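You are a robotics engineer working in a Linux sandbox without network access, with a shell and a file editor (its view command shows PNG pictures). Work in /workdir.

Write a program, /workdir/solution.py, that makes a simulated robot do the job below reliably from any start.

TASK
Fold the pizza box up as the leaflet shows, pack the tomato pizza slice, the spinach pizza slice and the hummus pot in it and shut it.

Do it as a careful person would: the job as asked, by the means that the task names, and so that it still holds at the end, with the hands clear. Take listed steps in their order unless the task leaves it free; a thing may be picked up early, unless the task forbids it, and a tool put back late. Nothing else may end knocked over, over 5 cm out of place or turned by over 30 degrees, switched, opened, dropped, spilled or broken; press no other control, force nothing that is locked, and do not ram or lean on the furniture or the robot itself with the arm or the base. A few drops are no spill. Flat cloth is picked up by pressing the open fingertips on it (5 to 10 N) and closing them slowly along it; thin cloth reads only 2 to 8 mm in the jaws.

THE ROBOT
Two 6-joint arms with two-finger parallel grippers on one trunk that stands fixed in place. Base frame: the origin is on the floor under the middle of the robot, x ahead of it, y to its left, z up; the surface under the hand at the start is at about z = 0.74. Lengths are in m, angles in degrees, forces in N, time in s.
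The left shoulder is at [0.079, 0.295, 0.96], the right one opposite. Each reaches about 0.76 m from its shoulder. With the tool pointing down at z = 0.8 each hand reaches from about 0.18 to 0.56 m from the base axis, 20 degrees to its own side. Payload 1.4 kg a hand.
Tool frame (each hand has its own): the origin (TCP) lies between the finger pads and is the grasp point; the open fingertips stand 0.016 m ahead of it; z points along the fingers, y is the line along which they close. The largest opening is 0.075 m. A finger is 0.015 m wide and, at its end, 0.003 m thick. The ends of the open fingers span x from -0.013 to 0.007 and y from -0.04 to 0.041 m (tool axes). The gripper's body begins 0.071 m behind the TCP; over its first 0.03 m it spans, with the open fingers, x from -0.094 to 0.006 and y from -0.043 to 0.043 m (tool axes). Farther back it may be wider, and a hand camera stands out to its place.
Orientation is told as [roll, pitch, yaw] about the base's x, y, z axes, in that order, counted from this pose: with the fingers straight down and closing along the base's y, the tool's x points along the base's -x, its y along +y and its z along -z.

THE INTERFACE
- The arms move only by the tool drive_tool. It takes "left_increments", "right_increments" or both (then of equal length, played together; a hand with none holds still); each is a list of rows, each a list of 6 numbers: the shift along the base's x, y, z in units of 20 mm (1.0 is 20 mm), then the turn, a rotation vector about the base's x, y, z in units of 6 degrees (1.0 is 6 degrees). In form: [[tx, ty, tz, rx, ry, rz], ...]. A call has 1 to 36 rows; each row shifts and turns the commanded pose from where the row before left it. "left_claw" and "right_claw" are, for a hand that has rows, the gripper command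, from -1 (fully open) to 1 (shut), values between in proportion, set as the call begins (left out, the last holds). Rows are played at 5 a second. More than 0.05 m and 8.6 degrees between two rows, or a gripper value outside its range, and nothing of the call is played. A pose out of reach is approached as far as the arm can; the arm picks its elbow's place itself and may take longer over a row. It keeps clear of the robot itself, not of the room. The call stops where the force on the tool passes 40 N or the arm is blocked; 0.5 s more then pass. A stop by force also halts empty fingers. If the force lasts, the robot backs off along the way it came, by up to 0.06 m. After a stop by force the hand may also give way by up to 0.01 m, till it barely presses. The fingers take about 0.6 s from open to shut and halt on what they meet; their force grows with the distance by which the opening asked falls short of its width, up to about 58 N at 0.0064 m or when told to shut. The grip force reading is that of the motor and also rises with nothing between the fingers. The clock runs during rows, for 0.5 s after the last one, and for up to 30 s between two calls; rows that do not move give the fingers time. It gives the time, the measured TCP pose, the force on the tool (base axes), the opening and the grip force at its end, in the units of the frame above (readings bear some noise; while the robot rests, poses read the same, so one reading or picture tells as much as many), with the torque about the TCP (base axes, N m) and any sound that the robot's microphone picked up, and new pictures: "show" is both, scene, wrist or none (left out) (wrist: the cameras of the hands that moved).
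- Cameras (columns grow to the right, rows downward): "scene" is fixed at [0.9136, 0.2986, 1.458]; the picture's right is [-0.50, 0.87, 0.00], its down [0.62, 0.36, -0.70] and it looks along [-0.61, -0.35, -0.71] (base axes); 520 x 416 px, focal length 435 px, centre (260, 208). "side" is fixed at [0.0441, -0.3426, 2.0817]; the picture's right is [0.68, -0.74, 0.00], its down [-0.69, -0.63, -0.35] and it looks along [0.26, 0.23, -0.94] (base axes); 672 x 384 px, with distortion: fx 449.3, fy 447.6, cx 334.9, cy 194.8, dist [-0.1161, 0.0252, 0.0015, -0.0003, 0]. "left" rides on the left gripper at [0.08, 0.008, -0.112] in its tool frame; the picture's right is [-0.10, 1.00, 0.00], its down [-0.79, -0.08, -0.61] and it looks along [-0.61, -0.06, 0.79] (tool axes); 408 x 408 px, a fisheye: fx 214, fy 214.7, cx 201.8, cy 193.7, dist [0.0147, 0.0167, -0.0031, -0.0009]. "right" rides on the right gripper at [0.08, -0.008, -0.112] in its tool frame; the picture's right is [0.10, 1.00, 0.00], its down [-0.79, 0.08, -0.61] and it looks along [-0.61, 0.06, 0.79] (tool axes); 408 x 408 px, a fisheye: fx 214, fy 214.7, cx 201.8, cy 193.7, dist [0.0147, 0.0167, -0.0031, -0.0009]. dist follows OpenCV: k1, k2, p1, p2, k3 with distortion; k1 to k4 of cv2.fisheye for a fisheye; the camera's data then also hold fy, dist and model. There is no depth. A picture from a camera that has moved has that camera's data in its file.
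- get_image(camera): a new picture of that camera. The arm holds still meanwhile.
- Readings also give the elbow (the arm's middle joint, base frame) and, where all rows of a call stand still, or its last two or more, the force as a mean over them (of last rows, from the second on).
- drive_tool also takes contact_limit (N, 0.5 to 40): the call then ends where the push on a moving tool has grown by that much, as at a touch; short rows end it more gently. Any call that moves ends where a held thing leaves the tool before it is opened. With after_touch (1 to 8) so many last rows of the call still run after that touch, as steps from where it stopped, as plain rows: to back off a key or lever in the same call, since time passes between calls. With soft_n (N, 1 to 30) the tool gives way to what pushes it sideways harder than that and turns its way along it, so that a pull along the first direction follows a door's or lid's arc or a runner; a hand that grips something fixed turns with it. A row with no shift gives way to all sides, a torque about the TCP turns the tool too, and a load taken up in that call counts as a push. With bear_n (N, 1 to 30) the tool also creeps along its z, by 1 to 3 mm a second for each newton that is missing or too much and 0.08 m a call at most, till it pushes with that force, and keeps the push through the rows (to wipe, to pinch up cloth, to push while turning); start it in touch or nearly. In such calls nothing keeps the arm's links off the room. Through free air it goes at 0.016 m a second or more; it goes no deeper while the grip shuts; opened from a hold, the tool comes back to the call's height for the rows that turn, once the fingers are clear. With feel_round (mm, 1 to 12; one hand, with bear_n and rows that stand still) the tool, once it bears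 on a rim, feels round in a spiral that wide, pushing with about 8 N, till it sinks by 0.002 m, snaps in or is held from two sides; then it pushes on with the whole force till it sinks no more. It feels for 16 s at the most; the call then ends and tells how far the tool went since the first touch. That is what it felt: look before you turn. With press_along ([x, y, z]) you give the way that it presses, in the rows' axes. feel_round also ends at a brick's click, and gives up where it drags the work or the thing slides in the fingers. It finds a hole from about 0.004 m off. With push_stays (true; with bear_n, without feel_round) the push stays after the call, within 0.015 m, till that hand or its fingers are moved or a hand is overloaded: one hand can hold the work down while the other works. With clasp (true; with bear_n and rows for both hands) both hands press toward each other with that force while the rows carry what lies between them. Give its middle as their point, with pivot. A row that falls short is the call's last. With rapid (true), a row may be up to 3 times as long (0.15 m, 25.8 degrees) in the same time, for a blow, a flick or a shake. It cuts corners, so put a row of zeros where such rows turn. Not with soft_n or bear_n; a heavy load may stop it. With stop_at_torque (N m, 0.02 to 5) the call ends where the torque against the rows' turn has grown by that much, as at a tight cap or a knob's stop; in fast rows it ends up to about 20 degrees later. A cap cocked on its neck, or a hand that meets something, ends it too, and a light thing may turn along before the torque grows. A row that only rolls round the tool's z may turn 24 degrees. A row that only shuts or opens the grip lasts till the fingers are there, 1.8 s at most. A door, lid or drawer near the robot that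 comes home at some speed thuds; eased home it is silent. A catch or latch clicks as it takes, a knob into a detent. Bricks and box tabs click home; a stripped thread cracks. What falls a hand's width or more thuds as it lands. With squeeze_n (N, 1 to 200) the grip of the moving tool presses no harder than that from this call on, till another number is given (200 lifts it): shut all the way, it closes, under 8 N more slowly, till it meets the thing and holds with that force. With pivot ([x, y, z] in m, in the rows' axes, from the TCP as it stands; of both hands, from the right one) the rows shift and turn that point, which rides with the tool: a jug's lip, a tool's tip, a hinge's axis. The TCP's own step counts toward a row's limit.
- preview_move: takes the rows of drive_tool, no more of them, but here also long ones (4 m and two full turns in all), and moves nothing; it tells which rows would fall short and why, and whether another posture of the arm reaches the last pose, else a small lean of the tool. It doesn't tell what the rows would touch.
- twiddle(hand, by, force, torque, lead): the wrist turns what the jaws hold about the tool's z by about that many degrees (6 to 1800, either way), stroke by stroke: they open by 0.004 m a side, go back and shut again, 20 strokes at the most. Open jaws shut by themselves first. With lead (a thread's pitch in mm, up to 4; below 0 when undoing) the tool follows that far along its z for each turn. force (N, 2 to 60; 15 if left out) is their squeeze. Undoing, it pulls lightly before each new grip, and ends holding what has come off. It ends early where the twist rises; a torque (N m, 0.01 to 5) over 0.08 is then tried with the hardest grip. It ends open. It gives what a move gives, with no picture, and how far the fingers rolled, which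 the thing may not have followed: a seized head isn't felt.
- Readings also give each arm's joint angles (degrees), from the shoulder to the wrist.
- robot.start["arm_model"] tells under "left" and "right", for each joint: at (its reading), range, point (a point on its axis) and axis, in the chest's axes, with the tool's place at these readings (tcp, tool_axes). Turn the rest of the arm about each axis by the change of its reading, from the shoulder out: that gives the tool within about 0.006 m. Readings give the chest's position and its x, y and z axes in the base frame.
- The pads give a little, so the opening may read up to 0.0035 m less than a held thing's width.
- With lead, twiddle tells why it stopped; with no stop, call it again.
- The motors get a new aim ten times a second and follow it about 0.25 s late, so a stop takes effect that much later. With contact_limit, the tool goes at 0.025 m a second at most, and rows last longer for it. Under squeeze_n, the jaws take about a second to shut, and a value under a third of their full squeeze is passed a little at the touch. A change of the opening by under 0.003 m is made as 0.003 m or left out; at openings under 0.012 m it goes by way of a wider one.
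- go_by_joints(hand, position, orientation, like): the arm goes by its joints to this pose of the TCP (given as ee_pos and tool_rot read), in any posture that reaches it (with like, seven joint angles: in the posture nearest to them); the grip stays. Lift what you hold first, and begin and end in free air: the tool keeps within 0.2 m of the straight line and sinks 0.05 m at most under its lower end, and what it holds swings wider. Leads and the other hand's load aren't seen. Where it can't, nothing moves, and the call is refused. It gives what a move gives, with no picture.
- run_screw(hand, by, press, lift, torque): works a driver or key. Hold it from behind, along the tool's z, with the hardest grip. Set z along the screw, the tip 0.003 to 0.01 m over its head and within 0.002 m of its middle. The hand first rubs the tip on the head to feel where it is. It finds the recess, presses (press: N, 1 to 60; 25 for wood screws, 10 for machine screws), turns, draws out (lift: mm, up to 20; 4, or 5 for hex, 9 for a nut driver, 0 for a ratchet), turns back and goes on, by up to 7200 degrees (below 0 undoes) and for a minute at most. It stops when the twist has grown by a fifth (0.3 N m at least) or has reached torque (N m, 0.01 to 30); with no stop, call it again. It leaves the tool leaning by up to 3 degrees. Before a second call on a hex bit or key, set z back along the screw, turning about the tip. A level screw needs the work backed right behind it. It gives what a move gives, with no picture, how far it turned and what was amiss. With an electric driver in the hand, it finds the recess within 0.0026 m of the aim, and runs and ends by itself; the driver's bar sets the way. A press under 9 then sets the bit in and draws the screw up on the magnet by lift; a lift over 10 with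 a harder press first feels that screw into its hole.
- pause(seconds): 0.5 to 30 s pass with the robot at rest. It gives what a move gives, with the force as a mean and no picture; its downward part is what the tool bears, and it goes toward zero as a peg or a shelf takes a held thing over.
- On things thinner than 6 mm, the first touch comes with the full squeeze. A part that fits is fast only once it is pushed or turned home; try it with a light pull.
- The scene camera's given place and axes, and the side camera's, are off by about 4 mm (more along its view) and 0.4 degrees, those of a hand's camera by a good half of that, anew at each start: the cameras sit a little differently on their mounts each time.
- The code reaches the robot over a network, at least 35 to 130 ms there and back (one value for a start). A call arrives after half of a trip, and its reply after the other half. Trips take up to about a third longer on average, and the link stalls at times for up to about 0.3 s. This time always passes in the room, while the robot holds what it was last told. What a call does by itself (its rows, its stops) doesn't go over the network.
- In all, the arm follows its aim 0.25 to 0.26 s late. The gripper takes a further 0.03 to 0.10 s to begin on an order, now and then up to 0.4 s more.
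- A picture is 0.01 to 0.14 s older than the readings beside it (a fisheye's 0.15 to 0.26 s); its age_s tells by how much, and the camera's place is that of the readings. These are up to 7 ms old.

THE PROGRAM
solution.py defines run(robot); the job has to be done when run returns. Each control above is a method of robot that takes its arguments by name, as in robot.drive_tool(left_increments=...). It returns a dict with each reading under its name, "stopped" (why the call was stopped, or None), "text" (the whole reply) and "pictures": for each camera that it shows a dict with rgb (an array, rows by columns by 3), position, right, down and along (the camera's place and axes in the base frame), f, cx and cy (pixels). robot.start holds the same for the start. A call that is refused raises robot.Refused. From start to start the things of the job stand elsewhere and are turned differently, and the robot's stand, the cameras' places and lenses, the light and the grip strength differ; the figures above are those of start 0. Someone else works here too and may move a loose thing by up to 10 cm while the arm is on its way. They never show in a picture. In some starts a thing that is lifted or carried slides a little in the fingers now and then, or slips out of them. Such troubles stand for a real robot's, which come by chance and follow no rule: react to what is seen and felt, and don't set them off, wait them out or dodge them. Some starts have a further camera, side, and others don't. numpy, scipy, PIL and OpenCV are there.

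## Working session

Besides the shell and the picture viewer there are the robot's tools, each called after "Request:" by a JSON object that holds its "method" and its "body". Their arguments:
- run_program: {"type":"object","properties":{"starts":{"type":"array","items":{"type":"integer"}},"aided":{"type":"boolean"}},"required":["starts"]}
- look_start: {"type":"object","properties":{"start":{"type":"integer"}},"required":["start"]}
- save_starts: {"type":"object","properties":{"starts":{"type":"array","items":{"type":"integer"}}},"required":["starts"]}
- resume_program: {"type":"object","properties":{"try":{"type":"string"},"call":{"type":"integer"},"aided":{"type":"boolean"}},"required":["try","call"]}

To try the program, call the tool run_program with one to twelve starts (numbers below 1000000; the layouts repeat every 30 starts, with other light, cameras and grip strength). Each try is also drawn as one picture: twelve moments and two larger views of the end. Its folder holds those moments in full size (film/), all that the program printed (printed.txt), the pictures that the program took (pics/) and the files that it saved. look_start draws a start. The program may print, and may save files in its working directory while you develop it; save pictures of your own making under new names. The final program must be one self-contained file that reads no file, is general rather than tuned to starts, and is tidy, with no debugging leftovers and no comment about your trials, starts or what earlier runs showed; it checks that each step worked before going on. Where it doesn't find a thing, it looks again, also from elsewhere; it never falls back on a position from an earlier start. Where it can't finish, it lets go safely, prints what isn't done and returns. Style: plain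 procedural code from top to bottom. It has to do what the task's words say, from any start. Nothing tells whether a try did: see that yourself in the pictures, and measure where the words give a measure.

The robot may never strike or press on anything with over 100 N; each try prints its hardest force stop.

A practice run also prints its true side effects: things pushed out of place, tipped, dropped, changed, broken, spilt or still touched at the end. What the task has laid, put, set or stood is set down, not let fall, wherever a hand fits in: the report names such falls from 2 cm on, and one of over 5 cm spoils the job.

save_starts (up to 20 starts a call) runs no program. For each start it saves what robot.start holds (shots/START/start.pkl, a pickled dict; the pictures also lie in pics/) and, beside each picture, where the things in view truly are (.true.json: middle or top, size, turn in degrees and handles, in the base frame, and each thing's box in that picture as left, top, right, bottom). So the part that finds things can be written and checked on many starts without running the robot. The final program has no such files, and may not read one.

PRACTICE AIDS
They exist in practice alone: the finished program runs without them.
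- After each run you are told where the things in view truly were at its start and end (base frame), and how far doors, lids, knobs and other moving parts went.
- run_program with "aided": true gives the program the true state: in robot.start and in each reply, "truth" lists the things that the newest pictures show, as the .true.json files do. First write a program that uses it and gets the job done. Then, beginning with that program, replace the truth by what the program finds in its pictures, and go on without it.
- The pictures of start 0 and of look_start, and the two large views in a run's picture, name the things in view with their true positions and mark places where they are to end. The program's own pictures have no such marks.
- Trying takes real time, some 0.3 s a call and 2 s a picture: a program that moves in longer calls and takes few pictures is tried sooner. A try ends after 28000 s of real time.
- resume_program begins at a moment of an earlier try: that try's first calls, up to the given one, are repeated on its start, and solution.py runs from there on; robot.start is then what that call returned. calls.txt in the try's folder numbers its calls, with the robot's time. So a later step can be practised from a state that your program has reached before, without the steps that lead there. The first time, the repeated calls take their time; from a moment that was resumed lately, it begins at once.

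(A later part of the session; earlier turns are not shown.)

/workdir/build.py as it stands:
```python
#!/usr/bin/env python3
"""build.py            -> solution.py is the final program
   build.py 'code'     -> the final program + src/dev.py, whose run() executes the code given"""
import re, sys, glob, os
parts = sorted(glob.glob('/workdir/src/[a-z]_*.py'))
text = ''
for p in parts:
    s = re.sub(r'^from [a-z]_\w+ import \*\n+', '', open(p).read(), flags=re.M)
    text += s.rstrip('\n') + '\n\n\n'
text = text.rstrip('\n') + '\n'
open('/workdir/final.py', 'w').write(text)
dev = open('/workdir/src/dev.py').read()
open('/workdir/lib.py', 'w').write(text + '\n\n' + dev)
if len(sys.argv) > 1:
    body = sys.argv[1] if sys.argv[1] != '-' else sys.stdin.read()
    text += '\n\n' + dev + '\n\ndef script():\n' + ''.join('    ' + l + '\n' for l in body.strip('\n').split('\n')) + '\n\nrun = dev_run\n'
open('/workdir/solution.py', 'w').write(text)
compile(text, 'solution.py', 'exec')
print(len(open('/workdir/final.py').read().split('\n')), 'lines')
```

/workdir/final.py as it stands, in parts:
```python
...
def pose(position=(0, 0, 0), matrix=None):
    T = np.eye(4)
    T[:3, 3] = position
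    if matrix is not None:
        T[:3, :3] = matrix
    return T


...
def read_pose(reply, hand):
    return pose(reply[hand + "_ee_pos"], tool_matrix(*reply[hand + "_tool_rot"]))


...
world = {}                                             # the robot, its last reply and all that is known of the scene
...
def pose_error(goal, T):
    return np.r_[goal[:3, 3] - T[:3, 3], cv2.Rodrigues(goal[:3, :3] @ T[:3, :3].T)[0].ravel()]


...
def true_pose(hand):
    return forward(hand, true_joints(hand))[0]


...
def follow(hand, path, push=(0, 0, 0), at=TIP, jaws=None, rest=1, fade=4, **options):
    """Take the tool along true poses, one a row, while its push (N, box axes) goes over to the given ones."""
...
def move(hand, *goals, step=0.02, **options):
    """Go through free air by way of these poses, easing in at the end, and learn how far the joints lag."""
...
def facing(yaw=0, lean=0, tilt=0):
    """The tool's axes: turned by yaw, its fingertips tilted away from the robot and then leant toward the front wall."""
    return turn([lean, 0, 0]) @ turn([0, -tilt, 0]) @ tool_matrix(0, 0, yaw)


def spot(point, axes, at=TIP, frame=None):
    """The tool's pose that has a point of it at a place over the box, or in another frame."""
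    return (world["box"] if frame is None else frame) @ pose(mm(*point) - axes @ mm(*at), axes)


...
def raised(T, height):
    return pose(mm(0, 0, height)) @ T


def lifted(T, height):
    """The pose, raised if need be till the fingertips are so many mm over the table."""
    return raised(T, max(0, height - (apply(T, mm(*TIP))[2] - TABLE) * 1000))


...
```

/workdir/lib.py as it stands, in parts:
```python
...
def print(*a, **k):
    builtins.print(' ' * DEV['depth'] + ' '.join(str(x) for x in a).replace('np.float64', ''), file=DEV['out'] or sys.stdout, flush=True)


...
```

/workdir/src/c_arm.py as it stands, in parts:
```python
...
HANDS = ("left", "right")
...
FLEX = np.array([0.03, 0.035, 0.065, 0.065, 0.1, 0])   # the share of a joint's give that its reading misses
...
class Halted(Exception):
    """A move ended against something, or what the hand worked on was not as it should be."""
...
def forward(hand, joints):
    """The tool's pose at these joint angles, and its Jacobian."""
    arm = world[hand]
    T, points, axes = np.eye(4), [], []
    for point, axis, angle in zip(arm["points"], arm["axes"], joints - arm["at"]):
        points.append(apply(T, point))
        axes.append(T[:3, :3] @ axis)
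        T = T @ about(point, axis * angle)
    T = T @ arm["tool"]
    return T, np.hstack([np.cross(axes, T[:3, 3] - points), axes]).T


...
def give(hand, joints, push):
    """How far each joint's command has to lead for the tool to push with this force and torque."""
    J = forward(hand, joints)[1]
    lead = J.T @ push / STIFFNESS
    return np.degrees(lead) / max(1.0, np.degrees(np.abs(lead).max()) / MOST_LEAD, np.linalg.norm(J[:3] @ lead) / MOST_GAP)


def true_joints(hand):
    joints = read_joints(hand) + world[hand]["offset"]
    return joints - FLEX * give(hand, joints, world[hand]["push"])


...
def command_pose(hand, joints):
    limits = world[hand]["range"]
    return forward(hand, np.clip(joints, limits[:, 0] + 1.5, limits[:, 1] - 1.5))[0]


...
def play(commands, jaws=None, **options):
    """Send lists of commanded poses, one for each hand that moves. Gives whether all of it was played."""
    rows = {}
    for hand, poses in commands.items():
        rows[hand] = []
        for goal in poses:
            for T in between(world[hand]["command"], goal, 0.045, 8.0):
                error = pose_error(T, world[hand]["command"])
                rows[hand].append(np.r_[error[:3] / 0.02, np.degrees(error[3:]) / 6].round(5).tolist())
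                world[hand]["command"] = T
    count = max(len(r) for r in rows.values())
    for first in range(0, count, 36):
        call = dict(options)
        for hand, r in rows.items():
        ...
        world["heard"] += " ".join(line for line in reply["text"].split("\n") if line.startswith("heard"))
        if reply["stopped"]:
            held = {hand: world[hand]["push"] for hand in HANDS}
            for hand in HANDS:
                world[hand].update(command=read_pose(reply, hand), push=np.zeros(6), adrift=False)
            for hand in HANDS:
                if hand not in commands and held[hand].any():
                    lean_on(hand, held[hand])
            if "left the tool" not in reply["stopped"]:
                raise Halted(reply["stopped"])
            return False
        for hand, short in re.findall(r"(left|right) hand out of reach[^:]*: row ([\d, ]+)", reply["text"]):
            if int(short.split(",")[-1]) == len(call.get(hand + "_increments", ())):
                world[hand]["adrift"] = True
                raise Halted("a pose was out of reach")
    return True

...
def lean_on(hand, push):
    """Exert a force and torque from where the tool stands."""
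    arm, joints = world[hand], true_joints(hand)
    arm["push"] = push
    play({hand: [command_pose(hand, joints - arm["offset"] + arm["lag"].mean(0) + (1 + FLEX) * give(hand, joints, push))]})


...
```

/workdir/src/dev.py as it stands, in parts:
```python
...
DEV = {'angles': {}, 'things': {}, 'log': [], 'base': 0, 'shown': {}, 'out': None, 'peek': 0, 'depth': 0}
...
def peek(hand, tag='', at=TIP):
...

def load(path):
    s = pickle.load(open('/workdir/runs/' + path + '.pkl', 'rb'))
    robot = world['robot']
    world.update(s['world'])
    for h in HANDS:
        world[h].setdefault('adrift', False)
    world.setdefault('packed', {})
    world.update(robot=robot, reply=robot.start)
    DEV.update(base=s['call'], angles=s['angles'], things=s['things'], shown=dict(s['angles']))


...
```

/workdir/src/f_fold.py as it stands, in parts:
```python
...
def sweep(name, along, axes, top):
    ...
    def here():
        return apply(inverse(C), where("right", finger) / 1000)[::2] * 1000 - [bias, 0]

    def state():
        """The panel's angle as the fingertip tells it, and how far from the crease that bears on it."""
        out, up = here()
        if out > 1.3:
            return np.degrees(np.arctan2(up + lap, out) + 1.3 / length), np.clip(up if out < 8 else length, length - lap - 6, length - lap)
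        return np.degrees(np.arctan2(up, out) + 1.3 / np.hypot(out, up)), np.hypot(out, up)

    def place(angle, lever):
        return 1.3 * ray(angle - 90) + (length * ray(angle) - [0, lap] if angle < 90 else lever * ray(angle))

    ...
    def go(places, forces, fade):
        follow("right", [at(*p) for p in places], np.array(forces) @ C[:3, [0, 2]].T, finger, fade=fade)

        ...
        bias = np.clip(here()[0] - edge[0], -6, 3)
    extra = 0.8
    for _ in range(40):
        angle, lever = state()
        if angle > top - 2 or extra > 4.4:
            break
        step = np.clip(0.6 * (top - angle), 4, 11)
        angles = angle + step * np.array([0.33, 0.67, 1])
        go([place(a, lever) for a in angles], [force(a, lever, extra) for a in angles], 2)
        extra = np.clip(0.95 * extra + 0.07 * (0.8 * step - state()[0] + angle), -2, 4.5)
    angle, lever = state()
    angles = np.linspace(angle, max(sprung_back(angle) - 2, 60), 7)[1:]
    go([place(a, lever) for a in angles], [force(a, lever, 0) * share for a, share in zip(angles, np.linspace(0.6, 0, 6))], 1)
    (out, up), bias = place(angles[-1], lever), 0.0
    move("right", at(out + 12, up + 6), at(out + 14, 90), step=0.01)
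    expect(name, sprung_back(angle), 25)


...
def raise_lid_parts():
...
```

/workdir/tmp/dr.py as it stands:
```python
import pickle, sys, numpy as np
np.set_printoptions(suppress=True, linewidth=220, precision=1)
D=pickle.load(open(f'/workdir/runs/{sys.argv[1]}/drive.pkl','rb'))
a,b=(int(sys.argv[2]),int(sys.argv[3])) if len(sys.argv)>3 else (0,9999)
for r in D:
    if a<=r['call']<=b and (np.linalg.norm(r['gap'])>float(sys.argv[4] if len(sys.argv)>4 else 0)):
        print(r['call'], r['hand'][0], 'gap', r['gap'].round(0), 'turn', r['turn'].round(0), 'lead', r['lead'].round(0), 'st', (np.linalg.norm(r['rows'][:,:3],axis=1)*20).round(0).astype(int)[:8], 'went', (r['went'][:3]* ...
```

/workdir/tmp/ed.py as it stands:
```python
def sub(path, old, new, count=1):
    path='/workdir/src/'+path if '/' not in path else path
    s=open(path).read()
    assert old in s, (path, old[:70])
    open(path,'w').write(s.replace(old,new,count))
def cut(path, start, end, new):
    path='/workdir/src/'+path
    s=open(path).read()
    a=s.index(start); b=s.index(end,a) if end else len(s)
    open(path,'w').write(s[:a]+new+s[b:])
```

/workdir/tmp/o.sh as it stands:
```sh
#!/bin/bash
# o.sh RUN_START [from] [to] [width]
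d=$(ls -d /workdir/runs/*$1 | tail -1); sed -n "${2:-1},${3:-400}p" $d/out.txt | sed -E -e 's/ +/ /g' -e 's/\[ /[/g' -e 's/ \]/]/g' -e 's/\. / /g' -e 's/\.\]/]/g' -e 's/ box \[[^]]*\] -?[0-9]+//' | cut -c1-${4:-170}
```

Request:
{"method": "run_program", "body": {"starts": [4], "aided": true}}

```text
start 4: the program ran to its end; ended at 211 s after 90 calls; force stops 0; side effects: none; picture: runs/091_start4/film.png
truly, at the start (base frame, m): pizza box middle [0.491, -0.015, 0.741], turned -158.0 degrees; tomato pizza slice middle [0.382, 0.283, 0.748], turned -16.0 degrees; pizza box inside top [0.492, -0.017, 0.743], turned -158.0 degrees; spinach pizza slice middle [0.521, 0.248, 0.748], turned -113.0 degrees; hummus pot middle [0.633, 0.173, 0.75], turned 75.0 degrees; pizza box right front ear middle [0.344, 0.041, 0.741], turned to -0.0 degrees (shut 90.0, open 0.0); pizza box right side middle [0.384, -0.059, 0.741], turned to 0.0 degrees (shut 90.0, open 0.0); pizza box right back ear middle [0.423, -0.157, 0.741], turned to 0.0 degrees (shut 90.0, open 0.0); pizza box front wall middle [0.452, 0.083, 0.741], turned to -0.0 degrees (shut 90.0, open 0.0); pizza box wall top middle [0.441, 0.109, 0.741], turned to -0.0 degrees (shut 90.0, open 0.0); pan support middle [0.459, 0.344, 0.781], turned 90.0 degrees; pizza box inner wall middle [0.431, 0.135, 0.741], turned to 0.0 degrees (shut 90.0, open 0.0); pan support middle [0.503, 0.344, 0.781], turned 90.0 degrees; pizza box back wall middle [0.531, -0.114, 0.741], turned to -0.0 degrees (shut 90.0, open 0.0); small enamel disc middle [0.348, 0.44, 0.747], turned -90.0 degrees; pan support middle [0.547, 0.344, 0.781], turned 90.0 degrees
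truly, at the end (base frame, m): pizza box middle [0.489, -0.014, 0.742], turned -158.0 degrees; tomato pizza slice middle [0.382, 0.283, 0.748], turned -16.0 degrees; pizza box inside top [0.49, -0.015, 0.743], turned -158.0 degrees; spinach pizza slice middle [0.521, 0.248, 0.748], turned -113.0 degrees; hummus pot middle [0.633, 0.173, 0.75], turned 75.0 degrees; pizza box right lid wing middle [0.471, -0.249, 0.742], turned to 0.2 degrees (shut 90.0, open 0.0); pizza box lid flap middle [0.604, -0.295, 0.742], turned to -0.1 degrees (shut 90.0, open 0.0); pizza box inner wall middle [0.428, 0.136, 0.742], turned to 0.1 degrees (shut 90.0, open 0.0); pizza box wall top middle [0.439, 0.11, 0.742], turned to -0.1 degrees (shut 90.0, open 0.0); pizza box lid middle [0.567, -0.206, 0.742], turned to 0.0 degrees (shut 90.0, open 0.0); pizza box front wall middle [0.449, 0.085, 0.742], turned to 0.0 degrees (shut 90.0, open 0.0); pizza box right back ear middle [0.422, -0.156, 0.742], turned to 0.0 degrees (shut 90.0, open 0.0); pizza box left front ear middle [0.556, 0.129, 0.742], turned to -0.0 degrees (shut 90.0, open 0.0); pizza box right front ear middle [0.341, 0.042, 0.742], turned to 0.0 degrees (shut 90.0, open 0.0); pizza box back wall middle [0.529, -0.112, 0.741], turned to -0.0 degrees (shut 90.0, open 0.0); pizza box left side middle [0.597, 0.03, 0.742], turned to -0.0 degrees (shut 90.0, open 0.0)
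truly, parts that move: pizza box right front ear turns from 90 (shut) to 0 (open) degrees: -0 at the start, -0 to -0 on the way, 0 at the end; pizza box right side turns from 90 (shut) to 0 (open) degrees: 0 at the start, 0 to 0 on the way, 0 at the end; pizza box right back ear turns from 90 (shut) to 0 (open) degrees: 0 at the start, 0 to 0 on the way, 0 at the end; pizza box front wall turns from 90 (shut) to 0 (open) degrees: -0 at the start, -0 to -0 on the way, 0 at the end; pizza box wall top turns from 90 (shut) to 0 (open) degrees: -0 at the start, -0.1 to -0 on the way, -0.1 at the end; pizza box inner wall turns from 90 (shut) to 0 (open) degrees: 0 at the start, 0 to 0.1 on the way, 0.1 at the end; pizza box back wall turns from 90 (shut) to 0 (open) degrees: -0 at the start, -0 to -0 on the way, -0 at the end; pizza box left front ear turns from 90 (shut) to 0 (open) degrees: -0 at the start, -0 to -0 on the way, -0 at the end
```

```bash
cd /workdir && tmp/o.sh 091_start4 1 30 250 | sed -E "s/steps.*//; s/\(hand on.*//"
```

```text
NOTE left hand out of reach, approached as far as the arm can: row 1 (row 1: the arm would meet the robot's body; short by 0.004 m and 1.0 degrees)
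NOTE left hand out of reach, approached as far as the arm can: row 1 (row 1: the arm would meet the robot's body; short by 0.008 m and 2.0 degrees)
NOTE left hand out of reach, approached as far as the arm can: row 1 (row 1: the arm would meet the robot's body; short by 0.008 m and 2.0 degrees)
NOTE left hand out of reach, approached as far as the arm can: row 1 (row 1: the arm would meet the robot's body; short by 0.006 m and 1.0 degrees)
NOTE left hand out of reach, approached as far as the arm can: row 1 (row 1: the arm would meet the robot's body; short by 0.005 m and 1.0 degrees)
NOTE left hand out of reach, approached as far as the arm can: row 1 (row 1: the arm would meet the robot's body; short by 0.005 m and 1.0 degrees)
NOTE left hand out of reach, approached as far as the arm can: row 1 (row 1: the arm would meet the robot's body; short by 0.008 m and 2.0 degrees)
NOTE left hand out of reach, approached as far as the arm can: row 1 (row 1: the arm would meet the robot's body; short by 0.004 m and 1.0 degrees)
last ok 13 (27.5, 126, 25, array([-0.5, 7.1, 3.3, 14.5, -0 , -0.1]), [-3.9, 1.4, 16.7], array([-9.8, 4 , -4.4]))
last ok 13 (38, 152, 29, array([-0.6, 7.9, 5.5, 15.7, 1.8, -0.1]), [1.2, -1.2, 13.0], array([38.4, -19.3, 1.9]))
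last ok 13 (38, 152, 27, array([-6.8, 10.3, 2.6, 15.1, 7.5, -11.1]), [-4.7, -5.6, 20.4], array([35.7, -5.2, -4.1]))
last ok 13 (29.5, 117, 18, array([-0.2, 9.1, 4.4, 4.4, 0.1, -0.6]), [2.5, 1.1, 27.1], array([-2.8, -0.6, -1.1]))
last ok 13 (42, 113, 17, array([-0.1, 9.9, 4.8, -0.4, -9.6, -0.1]), [-1.8, 0.2, 34.1], array([-5.7, 2 , -6.6]))
gap [9.1 -2.5 124.5] turn [-0.8 -2.5 0.1] lead [-0.1 -12.4 -9.4 19.4 0.8 -0.1] 
STOPPED stopped in row 3 (right hand): the arm was blocked 
Traceback (most recent call last):
 File "solution.py", line 2323, in dev_run
 script()
 ~~~~~~^^
 File "solution.py", line 2357, in script
 trial('right', 0.48, -0.33, facing(90, 0, 0), 16, 2)
 ~~~~~^^^^^^^^^^^^^^^^^^^^^^^^^^^^^^^^^^^^^^^^^^^^^^^
 File "solution.py", line 2352, in trial
 move(hand, lifted(true_pose(hand), 100))
 ~~~~^^^^^^^^^^^^^^^^^^^^^^^^^^^^^^^^^^^^
 File "solution.py", line 801, in move
 joints = follow(hand, path[1:-1] + ending, **options)
 File "solution.py", line 780, in follow
 if play({hand: commands + commands[-1:] * rest}, None if jaws is None else {hand: jaws}, **options):
 ~~~~^^^^^^^^^^^^^^^^^^^^^^^^^^^^^^^^^^^^^^^^^^^^^^^^^^^^^^^^^^^^^^^^^^^^^^^^^^^^^^^^^^^^^^^^^^^^
```

```bash
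cd /workdir && ./build.py - <<'EOF'
world['box'] = np.eye(4)
MOST = globals()
MOST['MOST_GAP'], MOST['MOST_LEAD'] = 1.0, 40
hand = 'right'
quiet = print
def gap():
    return round(np.linalg.norm(pose_error(world[hand]['command'], read_pose(world['reply'], hand))[:3]) * 1000)
def trial(tag, steps, x=0.53, axes=facing(0, 0, 22)):
    move(hand, pose([x, -0.33, 0.80], axes), jaws=0)
    T = spot((x * 1000, -330, 741), axes)
    move(hand, raised(T, 10), step=0.01)
    move(hand, T, step=0.004, push=(0, 0, 0))
    log = []
    try:
        for force, rows, rest in steps:
            a = read_pose(world['reply'], hand)
            follow(hand, [T] * rows, (0, 0, -force), rest=rest, fade=rows)
            log.append((force, gap(), round(np.linalg.norm((read_pose(world['reply'], hand) - a)[:3, 3]) * 1000, 1)))
    except Halted as e:
        log.append('BLOCK')
    print('T', tag, log)
    try:
        move(hand, lifted(true_pose(hand), 60))
    except Halted:
        print('T lift blocked')
for rest in (0, 1, 3):
    trial(f'small steps rest {rest}', [(12, 4, 1)] + [(f, 1, rest) for f in (14, 16, 18, 20, 22, 24, 26, 27, 28)] + [(0, 12, 1)])
for rows in (2, 4, 8, 16):
    trial(f'big {rows}', [(24, rows, 1), (24.5, 1, 0), (24, 1, 0), (0, rows, 1)])
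trial('halves', [(12, 4, 1), (24, 4, 1), (12, 4, 1), (0, 4, 1)])
EOF
```

```text
2095 lines
```

Request:
{"method": "run_program", "body": {"starts": [4], "aided": true}}

```text
start 4: the program ran to its end; ended at 150 s after 85 calls; force stops 0; side effects: none; picture: runs/092_start4/film.png
truly, at the start (base frame, m): pizza box middle [0.491, -0.015, 0.741], turned -158.0 degrees; tomato pizza slice middle [0.382, 0.283, 0.748], turned -16.0 degrees; pizza box inside top [0.492, -0.017, 0.743], turned -158.0 degrees; spinach pizza slice middle [0.521, 0.248, 0.748], turned -113.0 degrees; hummus pot middle [0.633, 0.173, 0.75], turned 75.0 degrees; pizza box right front ear middle [0.344, 0.041, 0.741], turned to -0.0 degrees (shut 90.0, open 0.0); pizza box right side middle [0.384, -0.059, 0.741], turned to 0.0 degrees (shut 90.0, open 0.0); pizza box right back ear middle [0.423, -0.157, 0.741], turned to 0.0 degrees (shut 90.0, open 0.0); pizza box front wall middle [0.452, 0.083, 0.741], turned to -0.0 degrees (shut 90.0, open 0.0); pizza box wall top middle [0.441, 0.109, 0.741], turned to -0.0 degrees (shut 90.0, open 0.0); pan support middle [0.459, 0.344, 0.781], turned 90.0 degrees; pizza box inner wall middle [0.431, 0.135, 0.741], turned to 0.0 degrees (shut 90.0, open 0.0); pan support middle [0.503, 0.344, 0.781], turned 90.0 degrees; pizza box back wall middle [0.531, -0.114, 0.741], turned to -0.0 degrees (shut 90.0, open 0.0); small enamel disc middle [0.348, 0.44, 0.747], turned -90.0 degrees; pan support middle [0.547, 0.344, 0.781], turned 90.0 degrees
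truly, at the end (base frame, m): pizza box middle [0.491, -0.015, 0.741], turned -158.0 degrees; tomato pizza slice middle [0.382, 0.283, 0.748], turned -16.0 degrees; pizza box inside top [0.492, -0.017, 0.743], turned -158.0 degrees; spinach pizza slice middle [0.521, 0.248, 0.748], turned -113.0 degrees; hummus pot middle [0.633, 0.173, 0.75], turned 75.0 degrees; pizza box lid flap middle [0.604, -0.297, 0.741], turned to 0.0 degrees (shut 90.0, open 0.0); pizza box right lid wing middle [0.471, -0.25, 0.741], turned to 0.0 degrees (shut 90.0, open 0.0); pizza box lid middle [0.568, -0.208, 0.741], turned to 0.0 degrees (shut 90.0, open 0.0); pizza box right back ear middle [0.423, -0.157, 0.741], turned to 0.0 degrees (shut 90.0, open 0.0); pizza box back wall middle [0.531, -0.114, 0.741], turned to -0.0 degrees (shut 90.0, open 0.0); pizza box left lid wing middle [0.668, -0.171, 0.741], turned to 0.0 degrees (shut 90.0, open 0.0); pizza box left back ear middle [0.638, -0.07, 0.741], turned to 0.0 degrees (shut 90.0, open 0.0); pan support middle [0.459, 0.344, 0.781], turned 90.0 degrees; pizza box right side middle [0.384, -0.059, 0.741], turned to 0.0 degrees (shut 90.0, open 0.0); pizza box inner wall middle [0.431, 0.135, 0.741], turned to 0.0 degrees (shut 90.0, open 0.0); pan support middle [0.503, 0.344, 0.781], turned 90.0 degrees
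truly, parts that move: pizza box right front ear turns from 90 (shut) to 0 (open) degrees: -0 at the start, -0 to -0 on the way, -0 at the end; pizza box right side turns from 90 (shut) to 0 (open) degrees: 0 at the start, 0 to 0 on the way, 0 at the end; pizza box right back ear turns from 90 (shut) to 0 (open) degrees: 0 at the start, 0 to 0 on the way, 0 at the end; pizza box front wall turns from 90 (shut) to 0 (open) degrees: -0 at the start, -0 to -0 on the way, -0 at the end; pizza box wall top turns from 90 (shut) to 0 (open) degrees: -0 at the start, -0 to -0 on the way, -0 at the end; pizza box inner wall turns from 90 (shut) to 0 (open) degrees: 0 at the start, 0 to 0 on the way, 0 at the end; pizza box back wall turns from 90 (shut) to 0 (open) degrees: -0 at the start, -0 to -0 on the way, -0 at the end; pizza box lid flap turns from 90 (shut) to 0 (open) degrees: 0 at the start, 0 to 0 on the way, 0 at the end
```

```bash
cd /workdir && tmp/o.sh 092_start4 1 60 250 | sed -E "s/turn.*steps/ /; s/\(hand on.*//; s/\['script.*//"
```

```text
T small steps rest 0 [(12, 60, (6.5)), (14, 63, (1.6)), (16, 73, (2.3)), (18, 83, (2.2)), (20, 93, (1.8)), (22, 95, (2.0)), (24, 102, (1.8)), (26, 113, (3.4)), (27, 112, (2.0)), (28, 116, (2.0)), (0, 5, (9.0))]
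T small steps rest 1 [(12, 60, (7.0)), (14, 60, (1.1)), (16, 71, (2.5)), (18, 78, (2.3)), (20, 91, (2.7)), (22, 93, (2.4)), (24, 106, (2.3)), (26, 115, (4.3)), (27, 127, (5.4)), (28, 125, (5.2)), (0, 6, (9.5))]
T small steps rest 3 [(12, 60, (7.0)), (14, 55, (0.9)), (16, 63, (2.2)), (18, 75, (1.7)), (20, 80, (1.9)), (22, 88, (2.0)), (24, 97, (2.6)), (26, 110, (4.1)), (27, 109, (2.4)), (28, 114, (2.6)), (0, 6, (8.5))]
T big 2 [(24, 113, (12.8)), (24.5, 107, (1.7)), (24, 117, (1.3)), (0, 13, (11.1))]
T big 4 [(24, 113, (11.3)), (24.5, 98, (3.5)), (24, 99, (2.6)), (0, 13, (8.4))]
T big 8 [(24, 108, (15.7)), (24.5, 106, (3.3)), (24, 101, (3.6)), (0, 9, (8.4))]
T big 16 [(24, 111, (12.7)), (24.5, 107, (2.2)), (24, 103, (2.7)), (0, 7, (8.3))]
T halves [(12, 62, (8.5)), (24, 107, (3.4)), (12, 49, (3.7)), (0, 13, (2.7))]
end: call 85 t 149.7 real 48 s cpu 1 s
```

```bash
cd /workdir && for s in 0 3; do n=$(grep -n "raise_lid_parts" runs/087_start$s/out.txt | head -1 | cut -d: -f1); tmp/o.sh 087_start$s $n 400 130 | grep -v "Halted\|saved\|clear_h" | sed 's/: the arm was.*//'; done
```

```text
> raise_lid_parts 
 station lid 0.370 -0.050 6 cost 0, here 342
 > carry_box 
 look#37 right 0.86 corr [-2 -1 4] err [-3 -6] -0.7 
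 look#38 right 0.88 corr [-0 -1 -3] err [-1 -8] 0.1 
 > first_lift far wing -220
 look#39 right 0.73 corr [2 0 -2] err [-2 -7] 0.1 
 > first_lift near wing -220
 look#40 right 0.75 corr [1 0 3] err [-5 -6] -1.4 {fw: 6} 
 > first_lift flap 0
 look#41 right 0.64 corr [-1 -1 -4] err [-4 -5] -1.2 {nw: 14} 
 > press_down left 0 -58 23
 look#42 left 0.84 corr [-2 -0 3] err [-5 -6] -1.0 {flap: 16} 
 > sweep near wing -187 165
 look#43 right 0.76 corr [0 1 4] err [-4 -4] -1.3 
 look#44 right 0.83 corr [-3 -1 -0] err [-2 -7] -2.4 {nw: 50} 
 > sweep flap 0 100
 look#45 right 0.80 corr [-1 -0 -9] err [-1 -6] -1.9 
 look#46 right 0.82 corr [1 -0 -1] err [-0 -6] -1.7 {flap: 52} 
> raise_lid_parts 
 > first_lift far wing -220
 look#47 right 0.74 corr [-1 0 -2] err [0 -7] -1.6 OFF {fbe: 86/82, flap: 45/52}
 STOPPED stopped in row 5 (right hand)
look#48 left,right,scene,side 0.90 corr [-0 -2 2] [-0 -0 8] err [-2 -5] 0.2 {fw: 23} OFF {nw: 45/50, fw: 5/23, flap: 46/52}
> raise_lid_parts 
 station lid 0.370 -0.050 6 cost 0, here 26
 > carry_box 
 look#49 right 0.81 corr [-3 1 -3] err [-1 -6] 0.1 OFF {nw: 45/50, fw: 5/23, flap: 46/52}
 look#50 right 0.83 corr [1 -2 -1] err [-1 -10] -0.0 OFF {nw: 45/50, fw: 5/23, fbe: 88/82, flap: 46/52}
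 > first_lift far wing -220
 look#51 right 0.70 corr [2 -2 -4] err [-3 -10] -0.3 OFF {fw: 6/23, fbe: 88/82, flap: 47/52}
 > press_down left 0 -58 23
 look#52 left 0.82 corr [0 3 0] err [-2 -10] -0.5 {fw: 33} OFF {nw: 46/50, fw: 22/33, flap: 48/52}
 > sweep far wing -187 165
 look#53 right 0.80 corr [-1 -1 1] err [-2 -9] -0.6 OFF {fw: 24/33}
 look#54 right 0.81 corr [3 2 0] err [-4 -9] 2.2 {fw: 51} 
 > sweep near wing -187 165
 look#55 right 0.88 corr [1 -3 2] err [-4 -6] 1.7 
 STOPPED stopped in row 5 (right hand)
look#56 left,right,scene,side 0.91 corr [0 -4 -1] [-1 5 1] err [-3 -6] 0.1 OFF {nw: 74/51, flap: 48/52}
NOT DONE raise_lid_parts
end: call 613 t 1169.5 real 758 s cpu 48 s
> raise_lid_parts 
 station lid 0.380 -0.062 6 cost 0, here 0
 > carry_box 
 look#32 right 0.81 corr [-1 2 1] err [2 -9] -1.8 
 look#33 right 0.80 corr [-1 -1 -0] err [2 -10] -1.0 OFF {nbe: 88/84}
 > first_lift far wing -220
 look#34 right 0.82 corr [1 -0 -2] err [4 -10] -0.4 
 STOPPED stopped in row 5 (right hand)
look#35 left,right,scene,side 0.91 corr [-4 -1 5] [7 -0 -2] err [8 -8] -0.0 {fw: 15} OFF {fw: 0/15}
> raise_lid_parts 
 > first_lift far wing -220
 look#36 right 0.82 corr [-2 0 5] err [4 -9] -0.7 OFF {fw: 0/15}
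 STOPPED stopped in row 5 (right hand)
look#37 left,right,scene,side 0.91 corr [-1 -1 1] [5 -1 -4] err [8 -9] 0.2 {fw: 28} OFF {fw: 0/28}
> raise_lid_parts 
 > first_lift far wing -220
 look#38 right 0.82 corr [-2 0 6] err [5 -9] -0.4 OFF {fw: 0/28}
 > first_lift near wing -220
 look#39 right 0.78 corr [2 -2 1] err [10 -6] -0.2 {fw: 40} OFF {fw: 16/40}
 > first_lift flap 0
 look#40 right 0.76 corr [-0 5 -2] err [9 -10] -0.5 {nw: 17} OFF {fw: 16/39}
 > press_down left 0 -58 23
 look#41 left 0.70 corr [3 5 0] err [6 -11] -1.1 {flap: 14} OFF {fw: 16/39}
 > sweep far wing -187 165
 look#42 right 0.78 corr [1 -3 1] err [7 -9] -0.9 OFF {fw: 16/39}
 look#43 right 0.86 corr [3 2 -0] err [6 -9] 0.9 {fw: 52} 
 > sweep near wing -187 165
 look#44 right 0.82 corr [-4 -4 -2] err [7 -5] 0.3 
 look#45 right 0.91 corr [-1 1 -0] err [7 -5] -0.8 {nw: 82} 
 > sweep flap 0 100
 look#46 right 0.87 corr [3 6 -0] err [7 -10] -0.9 OFF {fbe: 87/83}
 look#47 right 0.91 corr [0 -1 -1] err [7 -9] -1.0 {flap: 55} 
NOT DONE raise_lid_parts
end: call 521 t 1002.8 real 696 s cpu 43 s
```

```bash
cd /workdir && for s in 0 3 7 5 2; do echo "--$s"; n=$(grep -n "raise_lid_parts" runs/087_start$s/out.txt | head -1 | cut -d: -f1); sed -n "$n,400p" runs/087_start$s/out.txt | grep -A2 "sweep . *.* wing" | grep -v "^--" | head -9 | sed -E 's/.*box (\[[^]]*\] -?[0-9]+) err[^{]*/\1 /; s/ +/ /g' | tr '\n' ' '; echo; done
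```

```text
--0
 > sweep near wing -187 165 [0.372, -0.044] 6  [0.372, -0.043] 9 {nw: 50}   > sweep far wing -187 165 [0.363, -0.046] 6 {fw: 24/33} [0.363, -0.045] 2 {fw: 51}   > sweep near wing -187 165 [0.363, -0.045] 2   STOPPED stopped in row 5 (right hand): the arm was blocked (hand on something outside); the comman 
--3
 > sweep far wing -187 165 [0.365, -0.053] 8 {fw: 16/39} [0.364, -0.053] 5 {fw: 52}   > sweep near wing -187 165 [0.364, -0.053] 5  [0.365, -0.053] 7 {nw: 82}  
--7
 > sweep far wing -187 165 [0.375, -0.054] 5  [0.374, -0.054] 4 {fw: 87}   > sweep near wing -187 165 [0.374, -0.054] 4  [0.373, -0.053] 7 {nw: 55} OFF {nw: 93/55} 
--5
 > sweep far wing -187 165 [0.376, -0.056] 6  [0.376, -0.057] 4 {fw: 89}   > sweep near wing -187 165 [0.376, -0.057] 4  [0.376, -0.056] 7 {nw: 51}   > sweep near wing -187 165 [0.376, -0.055] 7  [0.376, -0.055] 8 {nw: 93}  
--2
 > sweep far wing -187 165 [0.383, -0.038] 6  [0.383, -0.038] 5 {fw: 90}   > sweep near wing -187 165 [0.383, -0.038] 5  [0.383, -0.037] 7 {nw: 90}  
```

```bash
cd /workdir && python3 - <<'EOF'
import sys; sys.path.insert(0,'tmp')
from ed import *
sub('dev.py', """def load(path):
    s = pickle.load(open('/workdir/runs/' + path + '.pkl', 'rb'))
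    robot = world['robot']
""", """def load(path):
    import glob
    robot = world['robot']
    found = [pickle.load(open(p, 'rb')) for p in glob.glob('/workdir/runs/' + path + '.pkl')]
    s = min(found, key=lambda s: sum(np.abs(np.array(s['world']['reply'][h + '_ee_pos']) - robot.start[h + '_ee_pos']).sum() for h in HANDS))
""")
sub('c_arm.py', """            if "left the tool" not in reply["stopped"]:""", """            if "left the tool" not in reply["stopped"] and not ("blocked" in reply["stopped"] and bearing):""")
sub('c_arm.py', """    rows = {}
    for hand, poses in commands.items():
        rows[hand] = []
""", """    rows, bearing = {}, False
    for hand, poses in commands.items():
        rows[hand] = []
        bearing |= np.linalg.norm(world[hand]["command"][:3, 3] - world["reply"][hand + "_ee_pos"]) > 0.03 or world[hand]["push"].any()
""")
sub('c_arm.py', """    arm, joints = world[hand], true_joints(hand)
    arm["push"] = push
    play({hand: [command_pose(hand, joints - arm["offset"] + arm["lag"].mean(0) + (1 + FLEX) * give(hand, joints, push))]})
""", """    arm = world[hand]
    for _ in range(3):
        joints, arm["push"] = true_joints(hand), push
        if play({hand: [command_pose(hand, joints - arm["offset"] + arm["lag"].mean(0) + (1 + FLEX) * give(hand, joints, push))]}):
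            return
    raise Halted("a push could not be kept up")
""")
sub('f_fold.py', """        go([place(a, lever) for a in angles], [force(a, lever, extra) for a in angles], 2)
""", """        go([place(a, lever) for a in angles], [force(a, lever, extra) for a in angles], 2)
        peek("right", f"a {state()[0]:.0f} x {extra:.1f} {here()}", finger)
""")
EOF
grep -h "saved 05" runs/087_start[07]/out.txt
./build.py - <<'EOF'
load('087_start*/05_fold_front')
DEV['peek'] = 1
raise_lid_parts()
EOF
```

```text
saved 05_fold_ears at call 270 t 530.8
saved 05_fold_front at call 347 t 706.2
2100 lines
```

Request:
{"method": "resume_program", "body": {"try": "087_start7", "call": 347, "aided": true}}

```text
start 7: the program ran to its end; ended at 929 s after 136 calls; force stops 0; side effects: none; picture: runs/093_start7/film.png
truly, at the start (base frame, m): pizza box middle [0.459, -0.171, 0.741], turned 160.0 degrees; tomato pizza slice middle [0.36, 0.145, 0.748], turned -29.0 degrees; pizza box inside top [0.458, -0.173, 0.743], turned 160.0 degrees; spinach pizza slice middle [0.687, 0.049, 0.748], turned 29.0 degrees; hummus pot middle [0.591, 0.056, 0.75], turned -96.0 degrees; burner body middle [0.513, 0.48, 0.788], turned -90.0 degrees; pizza box right side middle [0.349, -0.132, 0.741], turned to 0.0 degrees (shut 90.0, open 0.0); small flame crown middle [0.348, 0.312, 0.75], turned -90.0 degrees; pizza box right back ear middle [0.314, -0.232, 0.741], turned to 0.0 degrees (shut 90.0, open 0.0); pizza box right front ear middle [0.385, -0.031, 0.741], turned to -0.0 degrees (shut 90.0, open 0.0); enamel ring middle [0.458, 0.277, 0.747], turned -90.0 degrees; pizza box back wall middle [0.423, -0.271, 0.741], turned to -0.0 degrees (shut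 90.0, open 0.0); small enamel disc middle [0.348, 0.24, 0.747], turned -90.0 degrees; pizza box right lid wing middle [0.288, -0.334, 0.741], turned to 0.0 degrees (shut 90.0, open 0.0); pizza box front wall middle [0.494, -0.071, 0.741], turned to -0.0 degrees (shut 90.0, open 0.0); pizza box wall top middle [0.504, -0.045, 0.741], turned to -0.0 degrees (shut 90.0, open 0.0)
truly, at the end (base frame, m): pizza box middle [0.372, -0.053, 0.741], turned -176.0 degrees; tomato pizza slice middle [0.36, 0.145, 0.748], turned -29.0 degrees; pizza box inside top [0.372, -0.055, 0.743], turned -176.0 degrees; spinach pizza slice middle [0.687, 0.049, 0.748], turned 29.0 degrees; hummus pot middle [0.591, 0.056, 0.75], turned -96.0 degrees; pizza box lid flap middle [0.39, -0.349, 0.757], turned to 50.2 degrees (shut 90.0, open 0.0); pizza box right back ear middle [0.313, -0.139, 0.766], turned to 83.4 degrees (shut 90.0, open 0.0); pizza box left back ear middle [0.442, -0.131, 0.766], turned to 82.3 degrees (shut 90.0, open 0.0); pizza box back wall middle [0.379, -0.16, 0.742], turned to 0.1 degrees (shut 90.0, open 0.0); pizza box right side middle [0.281, -0.059, 0.766], turned to 90.0 degrees (shut 90.0, open 0.0); pizza box lid middle [0.385, -0.26, 0.742], turned to -0.1 degrees (shut 90.0, open 0.0); pizza box left side middle [0.464, -0.048, 0.766], turned to 88.9 degrees (shut 90.0, open 0.0); pizza box wall top middle [0.367, 0.025, 0.791], turned to 81.7 degrees (shut 90.0, open 0.0); pizza box left lid wing middle [0.472, -0.258, 0.76], turned to 90.0 degrees (shut 90.0, open 0.0); pizza box inner wall middle [0.367, 0.021, 0.767], turned to 97.4 degrees (shut 90.0, open 0.0); pizza box front wall middle [0.367, 0.028, 0.766], turned to 89.5 degrees (shut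 90.0, open 0.0)
truly, parts that move: pizza box right side turns from 90 (shut) to 0 (open) degrees: 0 at the start, 0 to 158.2 on the way, 90 at the end; pizza box right back ear turns from 90 (shut) to 0 (open) degrees: 0 at the start, -69.2 to 160 on the way, 83.4 at the end; pizza box right front ear turns from 90 (shut) to 0 (open) degrees: -0 at the start, -69.2 to 160.7 on the way, 89.6 at the end; pizza box back wall turns from 90 (shut) to 0 (open) degrees: -0 at the start, -1.2 to 3 on the way, 0.1 at the end; pizza box right lid wing turns from 90 (shut) to 0 (open) degrees: 0 at the start, 0 to 0.3 on the way, 0.3 at the end; pizza box front wall turns from 90 (shut) to 0 (open) degrees: -0 at the start, -2 to 90.6 on the way, 89.5 at the end; pizza box wall top turns from 90 (shut) to 0 (open) degrees: -0 at the start, -4.2 to 96.6 on the way, 81.7 at the end; pizza box lid turns from 90 (shut) to 0 (open) degrees: 0 at the start, -0.2 to 1.7 on the way, -0.1 at the end
```

```bash
cd /workdir && tmp/o.sh 093_start7 1 100 150 | grep -A32 "sweep far" | sed -E 's/ r at \[[^]]*\]//; s/ w [0-9./]*//'; grep -h saved runs/087_start0/out.txt
```

```text
 > sweep far wing -187 165
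 look#6 right 0.78 corr [-2 2 -2] err [6 1] 0.0 
 (box [372 -53] 5) a 24 x 0.8 [37.1 6.1] F [-4.1 0 0.6] {fw: 26}
 a 34 x 0.6 [34.7 12.9] F [-4.2 -0 1] {fw: 32}
 a 45 x 0.5 [30.4 19.2] F [-4.2 -0 0.9] {back: 3, fw: 41}
 a 52 x 0.3 [26.2 22.6] F [-4.1 -0 0] {fw: 47}
 a 59 x 0.4 [22.7 26.2] F [-3.8 -0 0.2] {fw: 52}
 a 67 x 0.5 [17.6 28.9] F [-3.7 -0 0.1] {fw: 60}
 a 82 x 0.6 [7 30.5] F [-3.7 -0 0.1] {fw: 75}
 a 97 x 0.1 [-2.3 29.6] F [-4.1 -0 -1.2] {back: 0, fw: 89}
 a 107 x -0.3 [-7.5 29.3] F [-3.4 0 -1.8] {fw: 97}
 a 112 x -0.4 [-10.3 29] F [-2.9 -0 -2.5] {fw: 102}
 a 130 x -0.1 [-18.8 24.2] F [-2.7 -0 -3] {fw: 119}
 a 131 x -0.8 [-19 23.5] F [-1.2 0 -3.2] 
 a 134 x -0.2 [-19.5 22] F [-1.7 -0 -3.6] {fw: 122}
 a 150 x 0.2 [-26.9 16.8] F [-2.1 -0 -3.9] {fw: 140}
 a 156 x -0.3 [-28.2 14] F [0.1 -0 -3.9] {fw: 148}
 a 162 x -0.2 [-30.1 11.4] F [0.1 0 -4] {fw: 153}
 a 168 x -0.3 [-31.1 8.1] F [0.7 0 -3.9] {fw: 160}
 look#7 right 0.77 corr [3 -1 3] err [6 4] 0.7 {fw: 90} 
 > sweep flap 0 100
 look#8 right 0.84 corr [1 1 -1] err [5 3] 0.4 
 a 34 x 0.8 [34.8 11.5] F [-0 4.2 0.8] {flap: 31}
 a 49 x 0.3 [29.9 21.7] F [0 4.4 1] {flap: 41}
 a 61 x -0.2 [21.5 26.2] F [-0 4 -0.1] {flap: 58}
 a 76 x -0.4 [12 31.6] F [0 3.3 -0.1] {flap: 72}
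 a 89 x -0.8 [2.3 30] F [0 2.8 -0] {flap: 87}
 a 99 x -1.0 [-3.3 30.1] F [0 3.7 -1.2] {flap: 99}
 look#9 right 0.86 corr [0 -0 -0] err [6 2] 0.5 {flap: 50} 
saved 01_raise_lid_parts at call 483 t 929.1
end: call 483 t 929.1 real 130 s cpu 4 s
saved 01_survey at call 10 t 12.5
saved 02_raise_near_side at call 97 t 193.3
saved 03_raise_far_side at call 148 t 287.0
saved 04_raise_far_side at call 210 t 397.6
saved 05_fold_ears at call 270 t 530.8
saved 06_fold_front at call 362 t 710.2
saved 07_raise_lid_parts at call 488 t 948.3
```

```bash
cd /workdir && tmp/o.sh 093_start7 1 16 170; python3 tmp/dr.py 093_start7 380 412 0 | grep first_lift | sed -E 's/ +/ /g; s/\. / /g; s/\[ /[/g; s/\.\]/]/g; s/turn.*st / /; s/ first_lift//' | tail -16
```

```text
> raise_lid_parts 
 station lid 0.380 -0.050 6 cost 0, here 100
 > carry_box 
 look#0 right 0.87 corr [0 2 3] err [7 1] -0.3 
 look#1 right 0.90 corr [-0 -0 -1] err [6 0] -0.6 
 > first_lift far wing -220
 look#2 right 0.73 corr [-1 -2 -3] err [8 2] 0.0 
 > first_lift near wing -220
 look#3 right 0.75 corr [4 1 2] err [6 2] 0.0 {fw: 14} 
 > first_lift flap 0
 look#4 right 0.70 corr [-1 -0 -3] err [7 2] 0.1 
 > press_down left 0 -58 23
 look#5 left 0.80 corr [1 0 2] err [6 2] 0.1 {flap: 17} 
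 > sweep far wing -187 165
 look#6 right 0.78 corr [-2 2 -2] err [6 1] 0.0 
 (box [372 -53] 5) a 24 x 0.8 [37.1 6.1] r at [122.5 -186.9 7.4] F [-4.1 0 0.6] w 75.0/0 {fw: 26}
385 r gap [-29 12 -21]  [4 1 2 2 0] went [11 1 2] F [0.3, 0.8, 24.8] 2.5 
386 r gap [10 1 13]  [6 11 20 11 12 2 2 0] went [4 0 10] F [-0.7, 0.9, -4.3] 2.2 
387 r gap [6 1 3]  [0 0] went [0 0 -0] F [0.4, 0.2, -0.2] 1.8 
394 r gap [-3 -0 -32]  [6 10 7 10 0] went [0 -1 -1] F [-5.5, 0.9, 14.5] 1.6 
395 r gap [-3 11 -18]  [12 2 2 2 2 2 2 2] went [0 4 1] F [1.8, -1.8, 9.5] 2.4 
396 r gap [-16 4 -46]  [7 6 6 6 6 0] went [-1 -0 -0] F [0.7, -1.6, 24.0] 1.8 
397 r gap [-17 7 -51]  [5 2 0 0] went [0 0 -0] F [-3.2, -0.8, 25.3] 1.4 
398 r gap [-13 5 -36]  [11 2 1 1 0] went [-0 1 2] F [4.2, -1.9, 20.9] 1.6 
399 r gap [-27 13 -51]  [18 3 20 19 0] went [-2 2 1] F [-0.6, -1.2, 27.8] 2.1 
400 r gap [-25 19 -53]  [2 3 4 4 0] went [0 2 1] F [-0.1, -2.5, 26.6] 1.6 
401 r gap [-24 23 -52]  [2 2 2 2 0] went [1 1 2] F [1.7, -1.5, 26.6] 2.1 
402 r gap [-15 29 -50]  [7 4 2 2 0] went [2 2 2] F [-1.2, -3.0, 22.4] 1.6 
403 r gap [-14 30 -51]  [3 4 2 2 0] went [0 2 1] F [-2.5, -4.1, 20.8] 1.6 
404 r gap [-11 30 -52]  [3 4 1 1 0] went [0 3 1] F [-3.1, -3.9, 19.4] 1.6 
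405 r gap [3 -1 15]  [7 14 22 14 16 2 2 0] went [3 -4 10] F [6.5, 1.3, -3.1] 2.3 
406 r gap [-0 2 5]  [0 0] went [0 -2 5] F [3.2, -0.1, -1.7] 1.2 
```

```bash
cd /workdir && ./build.py - <<'EOF'
load('087_start*/0[56]_fold_front')
DEV['peek'] = 1
raise_lid_parts()
EOF
```

```text
2100 lines
```

Request:
{"method": "resume_program", "body": {"try": "087_start0", "call": 362, "aided": true}}

```text
start 0: the program ran to its end; ended at 944 s after 148 calls; force stops 0; side effects: none; picture: runs/094_start0/film.png
truly, at the start (base frame, m): pizza box middle [0.342, -0.09, 0.741], turned 169.0 degrees; tomato pizza slice middle [0.26, 0.268, 0.748], turned 170.0 degrees; pizza box inside top [0.342, -0.092, 0.743], turned 169.0 degrees; spinach pizza slice middle [0.411, 0.136, 0.748], turned -100.0 degrees; hummus pot middle [0.58, 0.241, 0.75], turned 59.0 degrees; pan support middle [0.359, 0.294, 0.781], turned 90.0 degrees; pan support middle [0.403, 0.294, 0.781], turned 90.0 degrees; pan support middle [0.447, 0.294, 0.781], turned 90.0 degrees; pizza box right side middle [0.228, -0.068, 0.741], turned to 0.0 degrees (shut 90.0, open 0.0); drying block middle [0.425, 0.308, 0.752], turned -90.0 degrees; pizza box right front ear middle [0.249, 0.037, 0.741], turned to -0.0 degrees (shut 90.0, open 0.0); pan support middle [0.491, 0.294, 0.781], turned 90.0 degrees; pizza box right back ear middle [0.208, -0.172, 0.741], turned to 0.0 degrees (shut 90.0, open 0.0); pizza box front wall middle [0.363, 0.014, 0.741], turned to -0.0 degrees (shut 90.0, open 0.0); pizza box back wall middle [0.322, -0.195, 0.741], turned to -0.0 degrees (shut 90.0, open 0.0); pizza box wall top middle [0.368, 0.041, 0.741], turned to -0.0 degrees (shut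 90.0, open 0.0)
truly, at the end (base frame, m): pizza box middle [0.369, -0.047, 0.741], turned -175.0 degrees; tomato pizza slice middle [0.26, 0.268, 0.748], turned 170.0 degrees; pizza box inside top [0.369, -0.048, 0.743], turned -175.0 degrees; spinach pizza slice middle [0.411, 0.136, 0.748], turned -100.0 degrees; hummus pot middle [0.58, 0.241, 0.75], turned 59.0 degrees; pizza box lid flap middle [0.392, -0.341, 0.758], turned to 54.3 degrees (shut 90.0, open 0.0); pizza box right back ear middle [0.311, -0.133, 0.766], turned to 83.4 degrees (shut 90.0, open 0.0); pizza box left back ear middle [0.44, -0.123, 0.766], turned to 82.4 degrees (shut 90.0, open 0.0); pizza box back wall middle [0.377, -0.153, 0.742], turned to 0.1 degrees (shut 90.0, open 0.0); pizza box right side middle [0.278, -0.054, 0.766], turned to 89.9 degrees (shut 90.0, open 0.0); pizza box lid middle [0.385, -0.253, 0.742], turned to -0.2 degrees (shut 90.0, open 0.0); pizza box left side middle [0.461, -0.04, 0.766], turned to 89.2 degrees (shut 90.0, open 0.0); pizza box wall top middle [0.363, 0.032, 0.791], turned to 81.1 degrees (shut 90.0, open 0.0); pizza box left lid wing middle [0.473, -0.25, 0.76], turned to 87.3 degrees (shut 90.0, open 0.0); pizza box inner wall middle [0.363, 0.028, 0.767], turned to 98.0 degrees (shut 90.0, open 0.0); pizza box front wall middle [0.363, 0.035, 0.766], turned to 89.5 degrees (shut 90.0, open 0.0)
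truly, parts that move: pizza box right side turns from 90 (shut) to 0 (open) degrees: 0 at the start, 0 to 155.2 on the way, 89.9 at the end; pizza box right front ear turns from 90 (shut) to 0 (open) degrees: -0 at the start, -58.8 to 160.8 on the way, 89.6 at the end; pizza box right back ear turns from 90 (shut) to 0 (open) degrees: 0 at the start, -58.8 to 160.5 on the way, 83.4 at the end; pizza box front wall turns from 90 (shut) to 0 (open) degrees: -0 at the start, -2.5 to 90.6 on the way, 89.5 at the end; pizza box back wall turns from 90 (shut) to 0 (open) degrees: -0 at the start, -1.2 to 3.3 on the way, 0.1 at the end; pizza box wall top turns from 90 (shut) to 0 (open) degrees: -0 at the start, -4.1 to 106.3 on the way, 81.1 at the end; pizza box lid turns from 90 (shut) to 0 (open) degrees: 0 at the start, -0.2 to 2.9 on the way, -0.2 at the end; pizza box right lid wing turns from 90 (shut) to 0 (open) degrees: 0 at the start, 0 to 18.4 on the way, 4.2 at the end
```

```bash
cd /workdir && tmp/o.sh 094_start0 1 100 150 | grep -v "^ *look.*[0-9] $" | sed -E 's/ r at \[[^]]*\]//; s/ w [0-9./]*//; s/ corr.*\] -?[0-9.]+ / /' | head -48
```

```text
> raise_lid_parts 
 station lid 0.370 -0.050 6 cost 0, here 342
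 > carry_box 
 > first_lift far wing -220
 > first_lift near wing -220
 look#3 right 0.76 {fw: 16} 
 > first_lift flap 0
 look#4 right 0.65 {nw: 4} 
 > press_down left 0 -58 23
 look#5 left 0.84 {flap: 16} 
 > sweep far wing -187 165
 (box [369 -47] 6) a 24 x 0.8 [37 5.2] F [-4.1 -0 0.4] {fw: 25}
 a 32 x 0.7 [34.7 10.6] F [-4.2 -0 0.8] {fw: 31}
 a 42 x 0.7 [32.3 17.3] F [-4.3 -0 1.1] {back: 3, fw: 36}
 a 48 x 0.6 [28.8 20.5] F [-4.3 0 0.4] {fw: 41}
 a 54 x 0.7 [25.5 23.4] F [-4.4 0 -0.1] {fw: 46}
 a 62 x 0.9 [21.1 26.2] F [-4.2 -0 0.3] {fw: 53}
 a 72 x 0.9 [14.1 29.2] F [-4.1 -0 0.2] {fw: 63}
 a 82 x 0.8 [6.5 29.4] F [-3.9 -0 0] {back: 1, fw: 76}
 a 99 x 0.6 [-3.1 29.3] F [-4.8 -0 -0.8] {fw: 89}
 a 107 x 0.1 [-7.6 29] F [-3.9 -0 -1.9] {fw: 96}
 a 112 x 0.1 [-10.1 28.7] F [-3.3 0 -2.7] {fw: 100}
 a 123 x 0.4 [-16 26.5] F [-3.2 0 -3.2] {fw: 112}
 a 128 x 0.2 [-18 25.4] F [-2.2 0 -3.7] {fw: 116}
 a 142 x 0.5 [-22.6 19.6] F [-2 0 -4.1] {fw: 129}
 a 148 x 0.1 [-23.9 16.8] F [-1.3 0 -4.1] {fw: 134}
 a 160 x 0.3 [-28 11.5] F [-1.2 -0 -4.4] {fw: 151}
 a 167 x -0.0 [-29.7 8.2] F [-0.3 0 -4.1] {fw: 159}
 look#7 right 0.82 {fw: 87} 
 > sweep flap 0 100
 a 26 x 0.8 [36.8 7] F [-0 4.1 0.8] {flap: 24}
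 a 38 x 0.5 [33.7 15.2] F [-0 4.1 1.2] {flap: 31}
 a 47 x 0.3 [31.4 22.1] F [-0 4.4 0.8] {lid: 3, flap: 35}
 a 56 x 0.3 [25.3 25.8] F [-0 4.4 0.2] {flap: 48}
 a 65 x 0.2 [19.5 28.7] F [0 4.1 0.1] {flap: 60}
 a 76 x 0.2 [10.8 29.5] F [0 3.9 0] {lid: 1, flap: 75}
 a 88 x 0.0 [2.6 31.6] F [-0 3.6 0] {flap: 86}
 a 96 x -0.2 [-1.9 29.4] F [-0 4.4 -1.6] {flap: 96}
 a 104 x -0.3 [-6 29.5] F [0 4.4 -1.5] {flap: 104}
 look#9 right 0.77 {flap: 54} 
saved 01_raise_lid_parts at call 510 t 944.2
end: call 510 t 944.2 real 144 s cpu 4 s
```

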